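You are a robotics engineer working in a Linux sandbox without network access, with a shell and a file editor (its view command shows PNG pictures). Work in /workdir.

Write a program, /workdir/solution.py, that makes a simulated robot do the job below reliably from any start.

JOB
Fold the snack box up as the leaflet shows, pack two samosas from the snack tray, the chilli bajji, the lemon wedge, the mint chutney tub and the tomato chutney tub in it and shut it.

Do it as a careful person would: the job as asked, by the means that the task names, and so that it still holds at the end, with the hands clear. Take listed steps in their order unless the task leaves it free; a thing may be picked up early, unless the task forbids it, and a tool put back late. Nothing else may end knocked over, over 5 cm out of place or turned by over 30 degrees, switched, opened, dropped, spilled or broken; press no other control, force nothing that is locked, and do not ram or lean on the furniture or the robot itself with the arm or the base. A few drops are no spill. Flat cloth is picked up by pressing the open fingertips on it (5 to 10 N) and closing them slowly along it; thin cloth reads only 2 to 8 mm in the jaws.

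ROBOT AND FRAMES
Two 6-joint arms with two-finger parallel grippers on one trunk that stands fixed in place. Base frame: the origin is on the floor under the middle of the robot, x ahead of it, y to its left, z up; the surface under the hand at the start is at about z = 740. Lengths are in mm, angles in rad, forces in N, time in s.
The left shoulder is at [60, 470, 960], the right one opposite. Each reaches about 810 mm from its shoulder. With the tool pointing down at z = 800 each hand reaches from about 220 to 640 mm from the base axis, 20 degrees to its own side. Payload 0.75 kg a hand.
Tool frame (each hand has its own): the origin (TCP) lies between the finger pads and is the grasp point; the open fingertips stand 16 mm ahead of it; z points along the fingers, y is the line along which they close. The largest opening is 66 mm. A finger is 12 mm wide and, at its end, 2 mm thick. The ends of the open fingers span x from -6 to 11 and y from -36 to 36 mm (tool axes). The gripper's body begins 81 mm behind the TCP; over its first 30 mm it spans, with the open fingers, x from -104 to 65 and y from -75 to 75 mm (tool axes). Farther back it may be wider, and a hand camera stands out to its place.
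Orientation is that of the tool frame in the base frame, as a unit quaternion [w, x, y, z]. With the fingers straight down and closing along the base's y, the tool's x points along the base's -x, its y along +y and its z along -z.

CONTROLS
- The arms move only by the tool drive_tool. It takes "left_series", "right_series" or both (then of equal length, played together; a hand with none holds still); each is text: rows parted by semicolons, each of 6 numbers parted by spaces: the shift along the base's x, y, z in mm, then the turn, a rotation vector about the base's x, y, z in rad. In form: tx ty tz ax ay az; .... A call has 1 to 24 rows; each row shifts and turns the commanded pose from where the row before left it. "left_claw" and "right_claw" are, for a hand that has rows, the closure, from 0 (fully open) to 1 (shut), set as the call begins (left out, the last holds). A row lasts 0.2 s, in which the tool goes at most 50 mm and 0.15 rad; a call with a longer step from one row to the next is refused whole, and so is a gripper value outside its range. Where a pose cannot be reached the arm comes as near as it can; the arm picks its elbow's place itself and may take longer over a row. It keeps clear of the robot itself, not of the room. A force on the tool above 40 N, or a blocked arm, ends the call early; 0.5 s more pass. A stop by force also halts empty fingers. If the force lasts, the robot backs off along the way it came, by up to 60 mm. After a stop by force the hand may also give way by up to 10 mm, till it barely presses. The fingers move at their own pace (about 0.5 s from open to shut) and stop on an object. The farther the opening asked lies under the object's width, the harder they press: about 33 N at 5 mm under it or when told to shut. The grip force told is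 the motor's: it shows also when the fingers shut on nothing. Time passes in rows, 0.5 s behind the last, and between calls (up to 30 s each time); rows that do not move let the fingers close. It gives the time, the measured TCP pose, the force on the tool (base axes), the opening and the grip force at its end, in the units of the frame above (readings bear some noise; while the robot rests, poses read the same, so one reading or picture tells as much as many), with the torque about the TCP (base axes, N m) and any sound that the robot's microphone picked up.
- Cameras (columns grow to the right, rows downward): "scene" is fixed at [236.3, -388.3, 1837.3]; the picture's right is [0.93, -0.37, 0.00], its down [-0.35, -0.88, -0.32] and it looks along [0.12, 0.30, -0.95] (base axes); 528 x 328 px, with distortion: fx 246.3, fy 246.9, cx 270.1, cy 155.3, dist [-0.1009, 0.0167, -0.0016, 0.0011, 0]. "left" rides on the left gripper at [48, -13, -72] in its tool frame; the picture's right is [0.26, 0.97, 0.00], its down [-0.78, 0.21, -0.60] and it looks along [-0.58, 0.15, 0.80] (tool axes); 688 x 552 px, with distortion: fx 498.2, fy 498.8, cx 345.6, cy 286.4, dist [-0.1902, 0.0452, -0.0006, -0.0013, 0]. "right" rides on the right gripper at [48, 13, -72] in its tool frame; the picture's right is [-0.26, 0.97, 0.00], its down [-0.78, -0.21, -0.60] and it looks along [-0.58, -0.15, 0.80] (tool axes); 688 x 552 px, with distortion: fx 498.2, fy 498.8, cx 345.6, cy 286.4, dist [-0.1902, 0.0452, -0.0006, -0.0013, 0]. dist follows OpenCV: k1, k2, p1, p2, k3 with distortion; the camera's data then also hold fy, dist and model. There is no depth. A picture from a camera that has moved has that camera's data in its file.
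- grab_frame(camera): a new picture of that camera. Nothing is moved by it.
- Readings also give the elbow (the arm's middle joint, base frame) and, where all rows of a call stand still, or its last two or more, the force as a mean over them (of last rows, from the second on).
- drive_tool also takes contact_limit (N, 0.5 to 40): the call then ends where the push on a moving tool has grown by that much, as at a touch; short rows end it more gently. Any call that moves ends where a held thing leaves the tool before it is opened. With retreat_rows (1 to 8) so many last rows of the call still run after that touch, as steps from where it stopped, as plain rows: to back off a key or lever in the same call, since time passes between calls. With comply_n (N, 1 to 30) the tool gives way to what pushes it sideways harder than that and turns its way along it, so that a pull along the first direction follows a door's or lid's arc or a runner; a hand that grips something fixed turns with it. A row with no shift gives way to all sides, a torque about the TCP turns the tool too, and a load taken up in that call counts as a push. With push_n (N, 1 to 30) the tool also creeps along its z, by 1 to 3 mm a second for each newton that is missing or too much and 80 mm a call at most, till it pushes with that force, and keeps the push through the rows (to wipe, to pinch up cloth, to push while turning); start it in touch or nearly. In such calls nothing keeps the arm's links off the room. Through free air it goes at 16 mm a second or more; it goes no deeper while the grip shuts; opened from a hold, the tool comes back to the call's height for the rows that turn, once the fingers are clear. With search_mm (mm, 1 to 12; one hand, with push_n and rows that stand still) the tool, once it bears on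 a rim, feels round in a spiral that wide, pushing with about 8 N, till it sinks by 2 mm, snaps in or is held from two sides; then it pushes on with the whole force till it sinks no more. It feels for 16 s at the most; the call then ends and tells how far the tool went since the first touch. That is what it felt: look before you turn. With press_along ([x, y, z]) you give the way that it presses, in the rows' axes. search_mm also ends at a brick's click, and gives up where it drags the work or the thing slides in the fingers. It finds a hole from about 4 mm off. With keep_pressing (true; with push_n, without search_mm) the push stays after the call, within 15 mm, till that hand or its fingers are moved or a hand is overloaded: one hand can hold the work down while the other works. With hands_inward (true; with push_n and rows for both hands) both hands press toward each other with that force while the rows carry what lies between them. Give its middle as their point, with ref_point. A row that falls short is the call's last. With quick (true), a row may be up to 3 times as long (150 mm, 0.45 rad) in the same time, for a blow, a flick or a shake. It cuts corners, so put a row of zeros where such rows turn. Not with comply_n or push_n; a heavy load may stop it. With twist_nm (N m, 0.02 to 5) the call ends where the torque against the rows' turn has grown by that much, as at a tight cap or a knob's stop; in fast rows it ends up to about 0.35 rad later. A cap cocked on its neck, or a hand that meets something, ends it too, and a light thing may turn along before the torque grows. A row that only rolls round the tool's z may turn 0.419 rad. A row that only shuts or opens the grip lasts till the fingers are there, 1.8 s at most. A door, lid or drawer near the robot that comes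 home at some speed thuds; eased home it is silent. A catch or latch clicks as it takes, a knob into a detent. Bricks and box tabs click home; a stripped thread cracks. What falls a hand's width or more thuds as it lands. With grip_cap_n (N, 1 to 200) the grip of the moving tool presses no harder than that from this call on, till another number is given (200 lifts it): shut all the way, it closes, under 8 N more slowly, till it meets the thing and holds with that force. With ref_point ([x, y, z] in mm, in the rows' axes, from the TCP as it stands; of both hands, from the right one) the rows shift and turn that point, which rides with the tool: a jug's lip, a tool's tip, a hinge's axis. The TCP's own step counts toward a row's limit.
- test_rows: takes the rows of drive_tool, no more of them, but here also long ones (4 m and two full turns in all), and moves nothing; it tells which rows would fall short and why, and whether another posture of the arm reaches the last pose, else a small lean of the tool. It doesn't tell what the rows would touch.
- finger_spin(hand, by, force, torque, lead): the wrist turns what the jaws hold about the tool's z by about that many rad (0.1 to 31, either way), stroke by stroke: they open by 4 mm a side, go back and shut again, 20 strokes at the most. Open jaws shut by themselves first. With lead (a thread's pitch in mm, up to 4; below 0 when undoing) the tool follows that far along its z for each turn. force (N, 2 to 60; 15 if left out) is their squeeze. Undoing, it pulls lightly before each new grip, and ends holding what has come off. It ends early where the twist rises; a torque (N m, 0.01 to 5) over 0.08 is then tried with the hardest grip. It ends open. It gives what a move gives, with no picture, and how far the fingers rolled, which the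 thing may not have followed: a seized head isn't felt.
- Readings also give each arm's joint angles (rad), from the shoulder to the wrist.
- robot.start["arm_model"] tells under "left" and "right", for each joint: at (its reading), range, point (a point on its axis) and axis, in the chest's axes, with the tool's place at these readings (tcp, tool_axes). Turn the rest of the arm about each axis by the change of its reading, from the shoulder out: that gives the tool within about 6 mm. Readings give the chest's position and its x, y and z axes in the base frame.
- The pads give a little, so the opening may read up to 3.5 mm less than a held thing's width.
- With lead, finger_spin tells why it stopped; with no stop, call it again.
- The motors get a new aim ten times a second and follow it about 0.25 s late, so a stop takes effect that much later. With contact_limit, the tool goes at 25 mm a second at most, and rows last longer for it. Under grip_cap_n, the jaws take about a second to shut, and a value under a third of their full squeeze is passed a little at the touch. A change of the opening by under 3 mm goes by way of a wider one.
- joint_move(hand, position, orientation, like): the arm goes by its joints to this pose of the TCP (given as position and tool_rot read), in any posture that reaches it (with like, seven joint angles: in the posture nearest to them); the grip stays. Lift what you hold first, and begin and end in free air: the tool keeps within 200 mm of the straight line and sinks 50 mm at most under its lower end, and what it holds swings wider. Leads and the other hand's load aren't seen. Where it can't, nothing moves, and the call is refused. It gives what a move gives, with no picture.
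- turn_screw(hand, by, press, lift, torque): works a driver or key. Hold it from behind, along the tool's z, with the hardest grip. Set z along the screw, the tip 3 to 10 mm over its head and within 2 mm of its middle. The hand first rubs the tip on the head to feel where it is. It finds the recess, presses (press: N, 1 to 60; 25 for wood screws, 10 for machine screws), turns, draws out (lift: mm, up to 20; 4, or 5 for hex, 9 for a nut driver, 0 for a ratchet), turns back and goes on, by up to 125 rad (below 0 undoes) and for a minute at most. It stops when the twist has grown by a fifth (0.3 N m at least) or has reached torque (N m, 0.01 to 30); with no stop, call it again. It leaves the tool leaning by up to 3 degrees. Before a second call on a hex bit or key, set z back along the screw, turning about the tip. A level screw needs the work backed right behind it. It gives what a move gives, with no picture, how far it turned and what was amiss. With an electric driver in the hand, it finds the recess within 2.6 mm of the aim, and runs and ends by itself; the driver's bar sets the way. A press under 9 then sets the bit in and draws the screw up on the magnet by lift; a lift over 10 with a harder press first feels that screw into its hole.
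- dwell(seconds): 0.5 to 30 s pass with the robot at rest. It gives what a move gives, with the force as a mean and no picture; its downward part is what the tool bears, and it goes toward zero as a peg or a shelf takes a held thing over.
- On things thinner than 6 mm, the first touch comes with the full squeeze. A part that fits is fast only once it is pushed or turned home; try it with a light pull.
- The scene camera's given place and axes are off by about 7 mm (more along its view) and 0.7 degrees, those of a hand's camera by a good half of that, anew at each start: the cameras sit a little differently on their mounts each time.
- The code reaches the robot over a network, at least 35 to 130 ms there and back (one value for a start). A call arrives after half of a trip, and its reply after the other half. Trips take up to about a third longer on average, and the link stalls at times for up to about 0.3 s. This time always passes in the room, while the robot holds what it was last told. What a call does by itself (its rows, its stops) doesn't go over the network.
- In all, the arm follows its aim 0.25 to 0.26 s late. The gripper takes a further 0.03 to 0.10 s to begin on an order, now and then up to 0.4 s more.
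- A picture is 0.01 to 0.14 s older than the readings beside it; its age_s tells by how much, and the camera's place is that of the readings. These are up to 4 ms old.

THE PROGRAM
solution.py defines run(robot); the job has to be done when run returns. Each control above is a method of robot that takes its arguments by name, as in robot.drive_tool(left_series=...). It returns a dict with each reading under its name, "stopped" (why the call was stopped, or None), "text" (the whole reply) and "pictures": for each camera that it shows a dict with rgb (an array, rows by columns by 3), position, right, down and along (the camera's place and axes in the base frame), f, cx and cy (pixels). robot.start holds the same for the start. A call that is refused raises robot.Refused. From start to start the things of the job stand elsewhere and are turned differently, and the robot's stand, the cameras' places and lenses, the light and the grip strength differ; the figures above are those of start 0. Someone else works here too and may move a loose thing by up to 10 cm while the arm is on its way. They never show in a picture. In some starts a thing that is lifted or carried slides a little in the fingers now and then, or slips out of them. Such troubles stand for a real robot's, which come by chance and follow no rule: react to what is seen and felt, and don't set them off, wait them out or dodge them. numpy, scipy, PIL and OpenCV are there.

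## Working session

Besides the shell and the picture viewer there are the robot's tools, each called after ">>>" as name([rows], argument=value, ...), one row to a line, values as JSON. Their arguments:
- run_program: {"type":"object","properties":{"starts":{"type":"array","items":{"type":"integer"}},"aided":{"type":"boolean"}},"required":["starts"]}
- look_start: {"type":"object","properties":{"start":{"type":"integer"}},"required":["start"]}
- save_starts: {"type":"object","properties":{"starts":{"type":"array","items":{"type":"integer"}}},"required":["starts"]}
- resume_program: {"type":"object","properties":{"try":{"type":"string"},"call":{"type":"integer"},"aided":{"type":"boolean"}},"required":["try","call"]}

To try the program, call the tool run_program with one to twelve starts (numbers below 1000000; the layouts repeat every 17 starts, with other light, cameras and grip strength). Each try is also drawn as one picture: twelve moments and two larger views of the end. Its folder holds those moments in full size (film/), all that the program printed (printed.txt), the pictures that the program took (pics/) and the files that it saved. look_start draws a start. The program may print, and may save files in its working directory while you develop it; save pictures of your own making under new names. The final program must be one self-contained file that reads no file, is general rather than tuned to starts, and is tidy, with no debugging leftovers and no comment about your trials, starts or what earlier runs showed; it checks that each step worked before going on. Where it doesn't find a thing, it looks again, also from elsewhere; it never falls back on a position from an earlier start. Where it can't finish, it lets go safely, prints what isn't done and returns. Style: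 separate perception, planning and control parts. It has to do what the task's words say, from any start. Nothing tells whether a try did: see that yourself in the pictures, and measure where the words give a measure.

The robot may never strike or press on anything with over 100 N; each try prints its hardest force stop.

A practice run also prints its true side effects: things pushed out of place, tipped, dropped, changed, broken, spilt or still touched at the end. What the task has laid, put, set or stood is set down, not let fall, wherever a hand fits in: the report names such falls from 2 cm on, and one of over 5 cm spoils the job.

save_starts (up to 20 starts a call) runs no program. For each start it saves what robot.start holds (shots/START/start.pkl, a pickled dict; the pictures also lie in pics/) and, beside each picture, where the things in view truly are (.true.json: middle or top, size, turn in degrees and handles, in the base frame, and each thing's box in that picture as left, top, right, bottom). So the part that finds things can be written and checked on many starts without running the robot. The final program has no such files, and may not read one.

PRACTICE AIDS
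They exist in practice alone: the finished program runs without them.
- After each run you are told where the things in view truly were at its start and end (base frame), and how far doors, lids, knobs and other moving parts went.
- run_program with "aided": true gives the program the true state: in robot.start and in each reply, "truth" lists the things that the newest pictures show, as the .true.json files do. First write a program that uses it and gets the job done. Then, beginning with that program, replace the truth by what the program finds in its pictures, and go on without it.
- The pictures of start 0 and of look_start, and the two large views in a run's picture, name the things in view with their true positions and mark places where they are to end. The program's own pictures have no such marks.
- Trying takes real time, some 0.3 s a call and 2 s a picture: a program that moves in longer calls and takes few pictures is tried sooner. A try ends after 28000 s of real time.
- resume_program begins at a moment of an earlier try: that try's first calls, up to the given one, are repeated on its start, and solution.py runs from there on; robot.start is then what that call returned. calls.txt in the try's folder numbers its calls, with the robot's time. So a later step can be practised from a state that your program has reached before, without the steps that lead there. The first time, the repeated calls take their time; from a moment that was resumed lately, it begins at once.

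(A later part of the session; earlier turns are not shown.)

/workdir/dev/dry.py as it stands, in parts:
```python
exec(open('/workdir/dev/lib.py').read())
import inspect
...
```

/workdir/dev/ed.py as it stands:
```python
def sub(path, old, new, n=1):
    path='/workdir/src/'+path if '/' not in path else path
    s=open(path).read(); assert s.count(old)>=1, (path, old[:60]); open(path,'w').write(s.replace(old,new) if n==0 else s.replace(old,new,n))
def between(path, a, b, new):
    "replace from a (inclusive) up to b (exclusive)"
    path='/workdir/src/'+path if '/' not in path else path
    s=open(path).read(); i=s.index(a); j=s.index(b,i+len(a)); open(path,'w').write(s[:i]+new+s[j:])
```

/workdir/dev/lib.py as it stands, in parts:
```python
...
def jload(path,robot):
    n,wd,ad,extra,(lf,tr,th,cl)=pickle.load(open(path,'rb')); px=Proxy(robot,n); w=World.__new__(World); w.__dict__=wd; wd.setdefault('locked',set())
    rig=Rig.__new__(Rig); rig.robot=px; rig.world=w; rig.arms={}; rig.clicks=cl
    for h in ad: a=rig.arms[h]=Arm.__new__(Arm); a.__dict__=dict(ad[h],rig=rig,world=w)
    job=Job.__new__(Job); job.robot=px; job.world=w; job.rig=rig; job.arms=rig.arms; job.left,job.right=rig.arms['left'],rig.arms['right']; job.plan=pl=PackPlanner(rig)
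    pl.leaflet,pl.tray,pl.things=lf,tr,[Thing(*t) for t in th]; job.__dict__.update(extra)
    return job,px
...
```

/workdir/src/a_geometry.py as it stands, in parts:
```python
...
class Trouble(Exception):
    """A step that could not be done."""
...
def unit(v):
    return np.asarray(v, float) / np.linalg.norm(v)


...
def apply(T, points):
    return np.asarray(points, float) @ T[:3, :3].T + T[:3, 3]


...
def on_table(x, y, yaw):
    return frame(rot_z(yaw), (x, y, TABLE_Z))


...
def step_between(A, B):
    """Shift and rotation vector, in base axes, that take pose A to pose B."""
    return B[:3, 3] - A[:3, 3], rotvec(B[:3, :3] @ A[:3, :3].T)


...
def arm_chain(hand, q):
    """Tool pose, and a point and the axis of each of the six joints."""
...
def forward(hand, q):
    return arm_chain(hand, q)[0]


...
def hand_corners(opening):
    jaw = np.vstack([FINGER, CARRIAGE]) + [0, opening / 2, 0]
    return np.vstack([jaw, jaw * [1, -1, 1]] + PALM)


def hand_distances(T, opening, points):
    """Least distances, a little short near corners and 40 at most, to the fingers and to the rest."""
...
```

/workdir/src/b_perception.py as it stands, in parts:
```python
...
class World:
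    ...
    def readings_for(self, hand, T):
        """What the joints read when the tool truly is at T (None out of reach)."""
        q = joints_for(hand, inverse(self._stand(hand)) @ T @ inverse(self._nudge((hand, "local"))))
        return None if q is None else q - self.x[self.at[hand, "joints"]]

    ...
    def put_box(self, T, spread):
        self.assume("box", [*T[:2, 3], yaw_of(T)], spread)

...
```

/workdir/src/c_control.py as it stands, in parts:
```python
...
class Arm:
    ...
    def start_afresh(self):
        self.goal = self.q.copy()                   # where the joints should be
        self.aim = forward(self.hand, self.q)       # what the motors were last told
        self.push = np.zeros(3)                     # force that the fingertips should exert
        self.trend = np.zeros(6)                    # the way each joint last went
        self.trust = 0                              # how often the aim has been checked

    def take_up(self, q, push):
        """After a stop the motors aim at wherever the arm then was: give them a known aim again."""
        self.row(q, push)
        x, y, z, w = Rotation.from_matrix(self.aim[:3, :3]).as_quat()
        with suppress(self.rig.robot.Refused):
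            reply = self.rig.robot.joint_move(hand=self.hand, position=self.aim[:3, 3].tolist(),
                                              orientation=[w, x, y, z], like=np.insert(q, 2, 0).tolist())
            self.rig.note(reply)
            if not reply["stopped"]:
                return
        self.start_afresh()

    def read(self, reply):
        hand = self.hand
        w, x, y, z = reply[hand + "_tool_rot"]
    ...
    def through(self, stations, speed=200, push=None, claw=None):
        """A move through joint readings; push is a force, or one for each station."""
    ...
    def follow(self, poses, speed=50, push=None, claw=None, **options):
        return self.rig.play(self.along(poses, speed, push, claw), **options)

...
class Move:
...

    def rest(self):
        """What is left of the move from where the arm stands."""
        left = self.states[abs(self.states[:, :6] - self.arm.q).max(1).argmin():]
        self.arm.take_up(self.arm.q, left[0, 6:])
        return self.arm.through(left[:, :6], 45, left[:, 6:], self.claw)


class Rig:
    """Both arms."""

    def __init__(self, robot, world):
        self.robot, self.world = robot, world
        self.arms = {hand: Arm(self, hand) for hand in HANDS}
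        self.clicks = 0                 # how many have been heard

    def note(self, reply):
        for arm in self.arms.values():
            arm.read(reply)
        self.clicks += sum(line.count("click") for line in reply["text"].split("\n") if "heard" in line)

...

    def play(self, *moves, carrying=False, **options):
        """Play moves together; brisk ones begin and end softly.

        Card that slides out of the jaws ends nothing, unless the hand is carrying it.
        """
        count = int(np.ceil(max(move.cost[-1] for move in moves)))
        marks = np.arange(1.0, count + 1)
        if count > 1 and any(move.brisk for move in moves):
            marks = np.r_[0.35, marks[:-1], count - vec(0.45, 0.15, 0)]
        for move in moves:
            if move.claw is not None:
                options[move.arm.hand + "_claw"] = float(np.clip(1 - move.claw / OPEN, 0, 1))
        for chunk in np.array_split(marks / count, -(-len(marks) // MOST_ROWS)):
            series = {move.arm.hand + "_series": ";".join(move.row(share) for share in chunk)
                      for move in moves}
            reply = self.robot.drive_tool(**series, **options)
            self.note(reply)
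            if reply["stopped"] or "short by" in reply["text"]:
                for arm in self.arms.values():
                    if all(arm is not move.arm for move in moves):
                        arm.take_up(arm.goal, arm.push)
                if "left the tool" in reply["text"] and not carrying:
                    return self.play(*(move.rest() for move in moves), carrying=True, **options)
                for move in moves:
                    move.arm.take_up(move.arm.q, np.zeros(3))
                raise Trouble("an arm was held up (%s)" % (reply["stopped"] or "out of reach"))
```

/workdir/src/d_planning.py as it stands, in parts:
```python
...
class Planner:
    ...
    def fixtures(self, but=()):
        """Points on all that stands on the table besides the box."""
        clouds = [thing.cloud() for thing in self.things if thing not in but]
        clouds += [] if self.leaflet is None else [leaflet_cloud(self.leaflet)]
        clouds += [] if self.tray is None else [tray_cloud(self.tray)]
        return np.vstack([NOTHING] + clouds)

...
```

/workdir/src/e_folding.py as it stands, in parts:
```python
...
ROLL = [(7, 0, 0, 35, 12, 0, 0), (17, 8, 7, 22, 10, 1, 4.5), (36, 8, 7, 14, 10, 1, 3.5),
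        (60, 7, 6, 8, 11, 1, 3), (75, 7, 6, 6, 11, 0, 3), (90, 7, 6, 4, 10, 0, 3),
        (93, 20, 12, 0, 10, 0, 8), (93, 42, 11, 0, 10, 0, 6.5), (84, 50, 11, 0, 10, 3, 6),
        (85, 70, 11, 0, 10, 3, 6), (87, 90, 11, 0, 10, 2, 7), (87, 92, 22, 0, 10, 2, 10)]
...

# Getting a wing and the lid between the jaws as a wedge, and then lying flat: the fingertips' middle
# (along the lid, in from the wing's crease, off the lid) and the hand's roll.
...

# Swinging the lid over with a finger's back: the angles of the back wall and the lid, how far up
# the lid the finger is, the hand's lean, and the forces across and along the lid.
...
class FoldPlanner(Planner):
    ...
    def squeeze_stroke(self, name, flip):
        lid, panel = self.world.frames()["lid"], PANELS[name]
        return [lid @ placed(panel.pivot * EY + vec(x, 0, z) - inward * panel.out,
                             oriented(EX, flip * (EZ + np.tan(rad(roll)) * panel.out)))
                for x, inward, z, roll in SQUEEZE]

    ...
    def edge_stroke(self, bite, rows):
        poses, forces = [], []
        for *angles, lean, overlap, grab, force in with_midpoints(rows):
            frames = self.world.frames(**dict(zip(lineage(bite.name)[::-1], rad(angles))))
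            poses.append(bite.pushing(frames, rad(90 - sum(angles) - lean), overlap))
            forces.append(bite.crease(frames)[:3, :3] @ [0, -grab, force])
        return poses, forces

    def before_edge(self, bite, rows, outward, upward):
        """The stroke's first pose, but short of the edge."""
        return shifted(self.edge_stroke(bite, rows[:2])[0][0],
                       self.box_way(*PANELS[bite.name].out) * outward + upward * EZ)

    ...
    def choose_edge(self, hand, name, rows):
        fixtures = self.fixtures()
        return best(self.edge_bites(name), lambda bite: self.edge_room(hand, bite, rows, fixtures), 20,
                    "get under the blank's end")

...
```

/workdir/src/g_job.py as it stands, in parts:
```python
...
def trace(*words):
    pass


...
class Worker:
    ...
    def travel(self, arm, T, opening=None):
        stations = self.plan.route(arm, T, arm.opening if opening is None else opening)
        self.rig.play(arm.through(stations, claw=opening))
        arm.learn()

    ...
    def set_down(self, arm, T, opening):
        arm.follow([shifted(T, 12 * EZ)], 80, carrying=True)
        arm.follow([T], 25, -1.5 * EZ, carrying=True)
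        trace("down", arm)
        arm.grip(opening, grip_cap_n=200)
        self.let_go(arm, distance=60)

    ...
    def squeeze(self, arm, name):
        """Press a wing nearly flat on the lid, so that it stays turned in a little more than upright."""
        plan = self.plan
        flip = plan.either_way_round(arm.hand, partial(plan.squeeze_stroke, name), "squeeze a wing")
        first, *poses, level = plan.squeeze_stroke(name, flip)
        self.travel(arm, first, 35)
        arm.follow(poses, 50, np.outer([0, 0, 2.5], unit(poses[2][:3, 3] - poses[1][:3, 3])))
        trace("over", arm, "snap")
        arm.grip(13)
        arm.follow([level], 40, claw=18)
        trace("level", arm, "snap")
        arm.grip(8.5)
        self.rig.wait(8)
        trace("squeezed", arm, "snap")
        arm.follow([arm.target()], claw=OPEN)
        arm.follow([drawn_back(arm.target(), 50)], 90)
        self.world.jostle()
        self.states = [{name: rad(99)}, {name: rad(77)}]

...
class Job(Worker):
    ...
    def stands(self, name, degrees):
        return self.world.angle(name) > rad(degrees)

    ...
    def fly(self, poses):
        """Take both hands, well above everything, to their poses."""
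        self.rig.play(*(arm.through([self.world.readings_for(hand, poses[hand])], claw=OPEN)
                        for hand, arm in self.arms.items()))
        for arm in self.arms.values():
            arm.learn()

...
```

```bash
cd /workdir; cat > /tmp/e.py <<'E'
exec(open('/workdir/dev/ed.py').read())
sub('c_control.py','''        with suppress(self.rig.robot.Refused):
            reply = self.rig.robot.joint_move(hand=self.hand, position=self.aim[:3, 3].tolist(),
                                              orientation=[w, x, y, z], like=np.insert(q, 2, 0).tolist())
            self.rig.note(reply)
            if not reply["stopped"]:
                return
        self.start_afresh()
''','''        try:
            reply = self.rig.robot.joint_move(hand=self.hand, position=self.aim[:3, 3].tolist(),
                                              orientation=[w, x, y, z], like=np.insert(q, 2, 0).tolist())
        except self.rig.robot.Refused:
            self.start_afresh()
            return True
        self.rig.note(reply)
        return not reply["stopped"]
''')
sub('c_control.py','''"""After a stop the motors aim at wherever the arm then was: give them a known aim again."""''','''"""Give the motors a known aim; tells whether that went through without another stop."""''')
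between('c_control.py','    def rest(self):','class Rig:','''    def rest(self):
        """The states that are left of the move from where the arm stands."""
        return self.states[abs(self.states[:, :6] - self.arm.q).max(1).argmin():]


''')
between('c_control.py','                for arm in self.arms.values():\n                    if all(arm is not','                raise Trouble("an arm was held up',
'''                rests = {move: move.rest() for move in moves}
                goes_on = "left the tool" in reply["text"] and not carrying
                self.recover({move.arm: rest[0, 6:] * goes_on for move, rest in rests.items()})
                if goes_on:
                    return self.play(*(move.arm.through(rest[:, :6], 45, rest[:, 6:], move.claw)
                                       for move, rest in rests.items()), **options)
''')
sub('c_control.py','''    def play(self, *moves''','''    def recover(self, pushes):
        """After a stop the motors of both arms aim at wherever these then were.  The arms that
        were moving stay where they are, with these pushes; the other one goes on as before."""
        wanted = [(arm, arm.goal, arm.push) for arm in self.arms.values() if arm not in pushes]
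        wanted += [(arm, arm.q, push) for arm, push in pushes.items()]
        for _ in range(4):
            if all(arm.take_up(q, push) for arm, q, push in wanted):
                return
        for arm in self.arms.values():
            arm.start_afresh()

    def play(self, *moves''')
sub('c_control.py','def play(self, *moves, carrying=False, **options):','def play(self, *moves, slips=3, **options):')
sub('c_control.py','Card that slides out of the jaws ends nothing, unless the hand is carrying it.','They go on after so many stops for something that slips out of the jaws.')
sub('c_control.py','and not carrying','and slips > 0')
sub('c_control.py','for move, rest in rests.items()), **options)','for move, rest in rests.items()), slips=slips - 1, **options)')
sub('g_job.py','carrying=True','slips=0',0)
between('e_folding.py','# Getting a wing and the lid between','# Swinging the lid over','''# Getting a wing and the lid between the jaws as a wedge, and then flat: the fingertips' middle
# (along the lid, in from the wing's crease, off the lid) and the hand's roll.
SQUEEZE = [(-338, -28, 7, 24), (-286, -28, 7, 24), (-286, -4, 8, 24), (-286, -2, 16, 24), (-286, 14, 16, 24),
           (-286, 23, 10, 3)]

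''')
between('g_job.py','        first, *poses, level =','        trace("over"','''        before, beside, astride, wedged, over, level = plan.squeeze_stroke(name, flip)
        self.travel(arm, before, 56)
        arm.follow([beside, astride], 50)
        arm.follow([wedged], 50, claw=36)
        arm.follow([over], 40, 2.5 * unit(step_between(wedged, over)[0]))
''')
E
python /tmp/e.py; sed -n '/    def recover/,$p' src/c_control.py; cat > dev/q1.py <<'E'
exec(open('/workdir/dev/lib.py').read())
class R: start={}; Refused=KeyError
os.chdir('/tmp')
job,px=jload('/workdir/runs/060_start9/s05.pkl',R()); w=job.world; pl=job.plan
w.put_box(on_table(367,-41,rad(96)),[1,1,.01])
b=pl.choose_edge('left','inner',ROLL); print(np.degrees(b.slant),b.flip)
for T in [pl.before_edge(b,ROLL,20,35),pl.before_edge(b,ROLL,16,2),pl.before_edge(b,ROLL,0,1)]+pl.edge_stroke(b,ROLL)[0][::4]:
    q=w.readings_for('left',T); _,pts,ax=arm_chain('left',q); p=forward('left',q)[:3,3]
    J=np.c_[np.cross(ax,p-pts)/1000,ax]; print(q.round(2).tolist(),T[:3,3],np.round(hand_distances(T,66,pl.fixtures())),(apply(T,hand_corners(66))[:,2].min()-740).round(1),np.linalg.norm(np.linalg.inv(J)[:3],axis=0).round(1))
E
python dev/q1.py; python dev/sh.py r060_start9 2 0.9 168 196
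```

```text
    def recover(self, pushes):
        """After a stop the motors of both arms aim at wherever these then were.  The arms that
        were moving stay where they are, with these pushes; the other one goes on as before."""
        wanted = [(arm, arm.goal, arm.push) for arm in self.arms.values() if arm not in pushes]
        wanted += [(arm, arm.q, push) for arm, push in pushes.items()]
        for _ in range(4):
            if all(arm.take_up(q, push) for arm, q, push in wanted):
                return
        for arm in self.arms.values():
            arm.start_afresh()

    def play(self, *moves, slips=3, **options):
        """Play moves together; brisk ones begin and end softly.

        They go on after so many stops for something that slips out of the jaws.
        """
        count = int(np.ceil(max(move.cost[-1] for move in moves)))
        marks = np.arange(1.0, count + 1)
        if count > 1 and any(move.brisk for move in moves):
            marks = np.r_[0.35, marks[:-1], count - vec(0.45, 0.15, 0)]
        for move in moves:
            if move.claw is not None:
                options[move.arm.hand + "_claw"] = float(np.clip(1 - move.claw / OPEN, 0, 1))
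        for chunk in np.array_split(marks / count, -(-len(marks) // MOST_ROWS)):
            series = {move.arm.hand + "_series": ";".join(move.row(share) for share in chunk)
                      for move in moves}
            reply = self.robot.drive_tool(**series, **options)
            self.note(reply)
            if reply["stopped"] or "short by" in reply["text"]:
                rests = {move: move.rest() for move in moves}
                goes_on = "left the tool" in reply["text"] and slips > 0
                self.recover({move.arm: rest[0, 6:] * goes_on for move, rest in rests.items()})
                if goes_on:
                    return self.play(*(move.arm.through(rest[:, :6], 45, rest[:, 6:], move.claw)
                                       for move, rest in rests.items()), slips=slips - 1, **options)
                raise Trouble("an arm was held up (%s)" % (reply["stopped"] or "out of reach"))
0.0 -1
[0.65, 0.43, 2.09, 1.18, 0.47, -0.33] [350.7 147.3 810. ] [36. 32.] 36.8 [2.8 3.4 4.1 6.5 2.  7.3]
[0.66, 0.53, 2.08, 1.35, 0.44, -0.52] [351.1 143.3 777. ] [13. 17.] 3.8 [2.8 3.4 4.1 7.4 1.6 8. ]
[0.69, 0.55, 2.03, 1.32, 0.43, -0.45] [352.8 127.4 776. ] [19. 18.] 2.8 [2.7 3.4 4.2 7.5 1.6 8.1]
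[0.69, 0.55, 2.03, 1.33, 0.43, -0.46] [352.8 127.4 775. ] [18. 17.] 1.8 [2.7 3.4 4.2 7.5 1.6 8.1]
[0.85, 0.53, 1.69, 0.19, 0.73, 0.78] [356.1  96.1 821.6] [40. 40.] 57.6 [2.3 3.3 4.9 0.9 3.3 2.8]
[0.95, 0.69, 1.29, 0.04, 1.08, 1.0] [362.   40.3 846.6] [40. 40.] 87.1 [2.  3.7 6.4 0.2 3.8 2. ]
[1.0, 0.91, 0.89, -0.02, 1.34, 1.08] [366.3  -0.6 840.2] [40. 40.] 84.2 [1.8 5.1 9.7 0.  5.2 1.8]
[1.01, 0.94, 0.87, -0.02, 1.34, 1.08] [366.6  -3.8 830.7] [40. 40.] 74.7 [1.8 5.2 9.9 0.  5.3 1.8]
[1.01, 1.03, 0.8, -0.02, 1.32, 1.09] [367.8 -15.1 802.5] [40. 40.] 46.5 [ 1.7  5.8 11.2  0.   5.9  1.7]
(497, 1238, 3)
```

View /workdir/v/a.png

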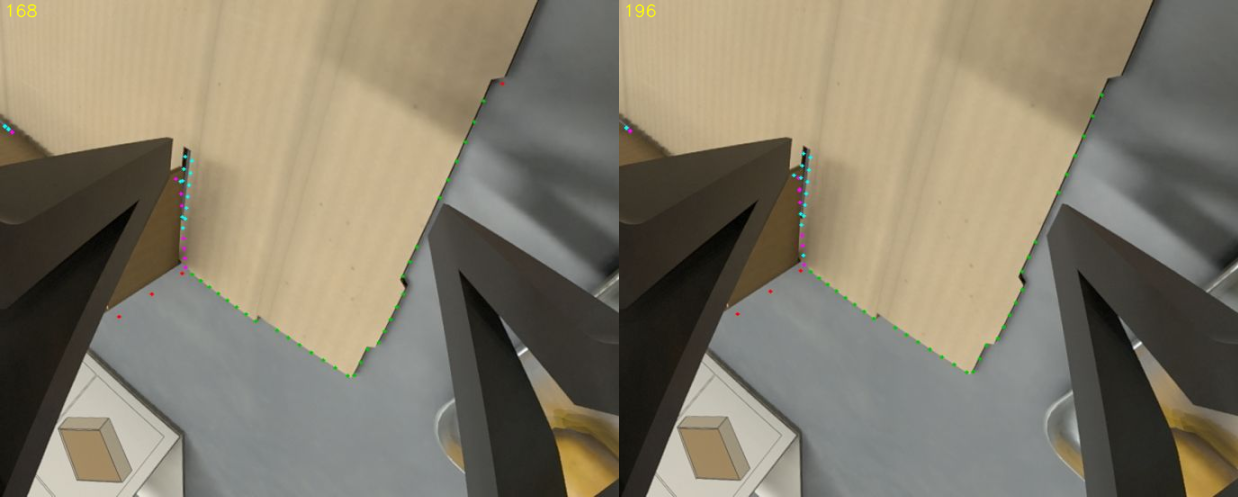

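```bash
cd /workdir; ls; cat solution.py; wc -l src/*; ls runs | tail -20; cat dev/lib.py
```

```text
dev
pics
runs
shots
solution.py
src
src_v1
start0
v
exec(open('/workdir/dev/lib.py').read())
def run(robot): drive(robot, resume=('060_start2',10), snaps=True, tries=2)
   403 src/a_geometry.py
   600 src/b_perception.py
   229 src/c_control.py
   314 src/d_planning.py
   321 src/e_folding.py
   122 src/f_packing.py
   776 src/g_job.py
  2765 total
056_start2
057_start2
058_start8
059_start0
060_start0
060_start1
060_start10
060_start11
060_start12
060_start13
060_start2
060_start4
060_start5
060_start6
060_start7
060_start9
061_start2
062_start2
063_start2
064_start2
import glob,pickle,json,sys,os,time,traceback
for _f in sorted(glob.glob('/workdir/src/[a-z]_*.py')): exec(compile(open(_f).read(),_f,'exec'))
np.set_printoptions(precision=1,suppress=True,linewidth=200)
def overlay(view,sg=None,things=(),world=None):
    im=(255*(view.rgb/255.)**0.7).astype(np.uint8).copy(); e=sg and sg.edges
    if e is not None:
        for p,a,c,cl in zip(e['uv'],sg.agree,e['on_card'],e['clear']):
            if cl: cv2.circle(im,tuple(np.round(p*16).astype(int)),24 if view.camera!='scene' else 6,((0,255,255) if a else (255,0,255)) if c else ((0,200,0) if a else (255,0,0)),-1,cv2.LINE_AA,4)
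    for t in things:
        uv=view.lens.pixels(apply(inverse(world.camera(view))@t.pose,t.kind.points)).astype(np.int32); cv2.polylines(im,[cv2.convexHull(uv)],True,(0,0,255),1,cv2.LINE_AA); cv2.putText(im,t.name[:3],tuple(uv.mean(0).astype(int)),0,.5,(0,0,255),1)
    return im
def sheet(ims,cols,path='/workdir/v/a.png',scale=1):
    ims=[cv2.resize(i,None,fx=scale,fy=scale,interpolation=cv2.INTER_AREA) if scale!=1 else i for i in ims]
    H=max(i.shape[0] for i in ims);W=max(i.shape[1] for i in ims); S=np.zeros((H*-(-len(ims)//cols),W*cols,3),np.uint8)
    for k,i in enumerate(ims): S[k//cols*H:k//cols*H+i.shape[0],k%cols*W:k%cols*W+i.shape[1]]=i
    cv2.imwrite(path,S[:,:,::-1])
SHORT=lambda n:n.replace('snack box ','').replace('right ','R').replace('left ','L').replace(' wall','').replace(' ','').replace('front','f').replace('back','b').replace('lidw','w').replace('lidf','f').replace('walltop','top')
class Proxy:
    "logs calls; keeps the newest truth"
    def __init__(s,robot,n=0): s.r=robot; s.start=robot.start; s.Refused=robot.Refused; s.n=n; s.truth={}; s.f=open('dbg.txt','w'); s.last=robot.start; s.take(robot.start); s.t0=time.time()
    def take(s,r):
        t=r.get('truth'); t=t['things'] if isinstance(t,dict) else (t or []); s.fresh=[]
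        for k in t:
            n=k['name']; n=n+'2' if n in s.fresh else n
            s.truth[n]=k; s.fresh.append(n)
    def __getattr__(s,m):
        if m.startswith('__'): raise AttributeError(m)
        def f(**kw):
            r=getattr(s.r,m)(**kw); s.n+=1; s.take(r)
            if 't' in r: s.last=r
            for l in r['text'].split('\n'):
                if l and not l.startswith(('left_','right_','t:','chest','taken','stops so far')) and 'allow' not in l: s.log('   !',l[:150])
            return r
        return f
    def log(s,*a): print('[%d]'%s.n,*a,file=s.f,flush=True)
    def state(s,job):
        "truth of the creases that changed since last told"
        told=s.__dict__.setdefault('told',{}); out=[]
        for n in s.fresh:
            if 'now' in s.truth[n] and abs(s.truth[n]['now']-told.get(n,0))>1.2: told[n]=s.truth[n]['now']; out.append('%s=%.0f'%(SHORT(n),told[n]))
        b=s.truth.get('snack box')
        if b and 'snack box' in s.fresh and b.get('tilt'): out.append('tilt %s'%b['tilt'])
        return ' '.join(out)
def truebox(px):
    b=px.truth['snack box']; return on_table(*b['centre'][:2],rad(b['yaw']-90))
def save(name,im): cv2.imwrite(name+'.jpg',im[:,:,::-1],[cv2.IMWRITE_JPEG_QUALITY,80])
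def setup(job,px,snaps=True):
    global trace
    said={}
    def trace(tag,o=None,*more):
        w=job.world; name='%03d'%px.n
        if tag=='look':
            sg=more[0]; save(name,overlay(o,sg)); d=''
            if 'snack box' in px.fresh:
                if not hasattr(job,'offset') or px.n<17: job.offset=w.box()@inverse(truebox(px))
                E=inverse(job.offset@truebox(px))@w.box(); d='err %.1f %.1f %.1f'%(*E[:2,3],np.degrees(yaw_of(E)))
            ch={n:a for n,a in w.angles().items() if abs(a-said.get(n,0))>.03}; said.update(ch)
            px.log(tag,o.camera[0],'%d/%d'%(sg._count(None,True),sg.sought()),'at %.0f %.0f %.0f'%(*w.x[:2],np.degrees(w.x[2])),d,' '.join('%s=%.0f'%(SHORT(n),np.degrees(a)) for n,a in ch.items()),'|',px.state(job))
        elif tag=='things':
            save(name,overlay(o,None,more[0],w)); px.log(tag,o.camera[0],', '.join('%s %.0f %.0f m%.1f%s'%(t.name[:3],*t.place()[:2],t.misfit,'' if t.whole==1 else '/%.1f'%t.whole) for t in more[0]))
        elif isinstance(o,Arm):
            Bi=inverse(w.box()); p=apply(Bi@o.pose(),TIP); px.log(tag,o.hand[0],p.round(0),'lag',(Bi[:3,:3]@o.lag()).round(1),'ex',(Bi[:3,:3]@o.exerted()).round(0),'w',o.opening,'sq %.0f'%o.squeeze)
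            if more and snaps: v=o.look(); save('%03d'%px.n,overlay(v)); px.log('snap |',px.state(job))
        else: px.log(tag,o,*more)
def jdump(name,job):
    extra={k:v for k,v in job.__dict__.items() if k not in('robot','world','rig','arms','plan','left','right')}
    pl=job.plan; pickle.dump((job.robot.n,job.world.__dict__,{h:{k:v for k,v in a.__dict__.items() if k not in('rig','world')} for h,a in job.arms.items()},extra,(pl.leaflet,pl.tray,[(t.name,t.pose) for t in pl.things],job.rig.clicks)),open(name+'.pkl','wb'))
def jload(path,robot):
    n,wd,ad,extra,(lf,tr,th,cl)=pickle.load(open(path,'rb')); px=Proxy(robot,n); w=World.__new__(World); w.__dict__=wd; wd.setdefault('locked',set())
    rig=Rig.__new__(Rig); rig.robot=px; rig.world=w; rig.arms={}; rig.clicks=cl
    for h in ad: a=rig.arms[h]=Arm.__new__(Arm); a.__dict__=dict(ad[h],rig=rig,world=w)
    job=Job.__new__(Job); job.robot=px; job.world=w; job.rig=rig; job.arms=rig.arms; job.left,job.right=rig.arms['left'],rig.arms['right']; job.plan=pl=PackPlanner(rig)
    pl.leaflet,pl.tray,pl.things=lf,tr,[Thing(*t) for t in th]; job.__dict__.update(extra)
    return job,px
def drive(robot,resume=None,last=99,snaps=True,tries=None,halt=False):
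    "resume=(run number, step index): goes on with that step"
    global TRIES
    if tries: TRIES=tries
    if resume: job,px=jload(glob.glob('/workdir/runs/%s*/s%02d.pkl'%resume)[0],robot)
    else: px=Proxy(robot); job=Job(px)
    setup(job,px,snaps); steps=job.steps()
    try:
        for i in range(resume[1] if resume else 0,min(last+1,len(steps))):
            jdump('s%02d'%i,job); px.log('==== STEP',i,steps[i][0],'wall %.0f cpu %.0f'%(time.time()-px.t0,time.process_time()))
            if halt: steps[i][1](); job.states=[{}]; continue
            t=job.attempt(steps[i][1])
            if t is not None: px.log('GAVE UP',t); return
        jdump('s%02d'%(i+1),job); job.stand_clear(); px.log('==== END wall %.0f cpu %.0f'%(time.time()-px.t0,time.process_time()))
    except Exception: px.log('CRASH',traceback.format_exc()[-700:])
def pic(path):
    p=json.load(open(path[:-4]+'.json')); p['rgb']=cv2.imread(path)[:,:,::-1].copy(); return p
def view_of(path,opening=66):
    p=pic(path); cam=os.path.basename(path)[:-4].split('_')[1]
    if cam=='scene': return View(cam,p)
    return View(cam,p,joints_for(cam,given_camera_pose(p)@inverse(nominal_mount(cam))),opening)
def things(k):
    out={}
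    for cam in ('left','right','scene'):
        t=json.load(open('/workdir/shots/%d/pics/000_%s.true.json'%(k,cam)))['things']; seen=[]
        for a in t:
            n=a['name']; n=n+'2' if n in seen else n; seen.append(n); out[n]=a
    return out
```

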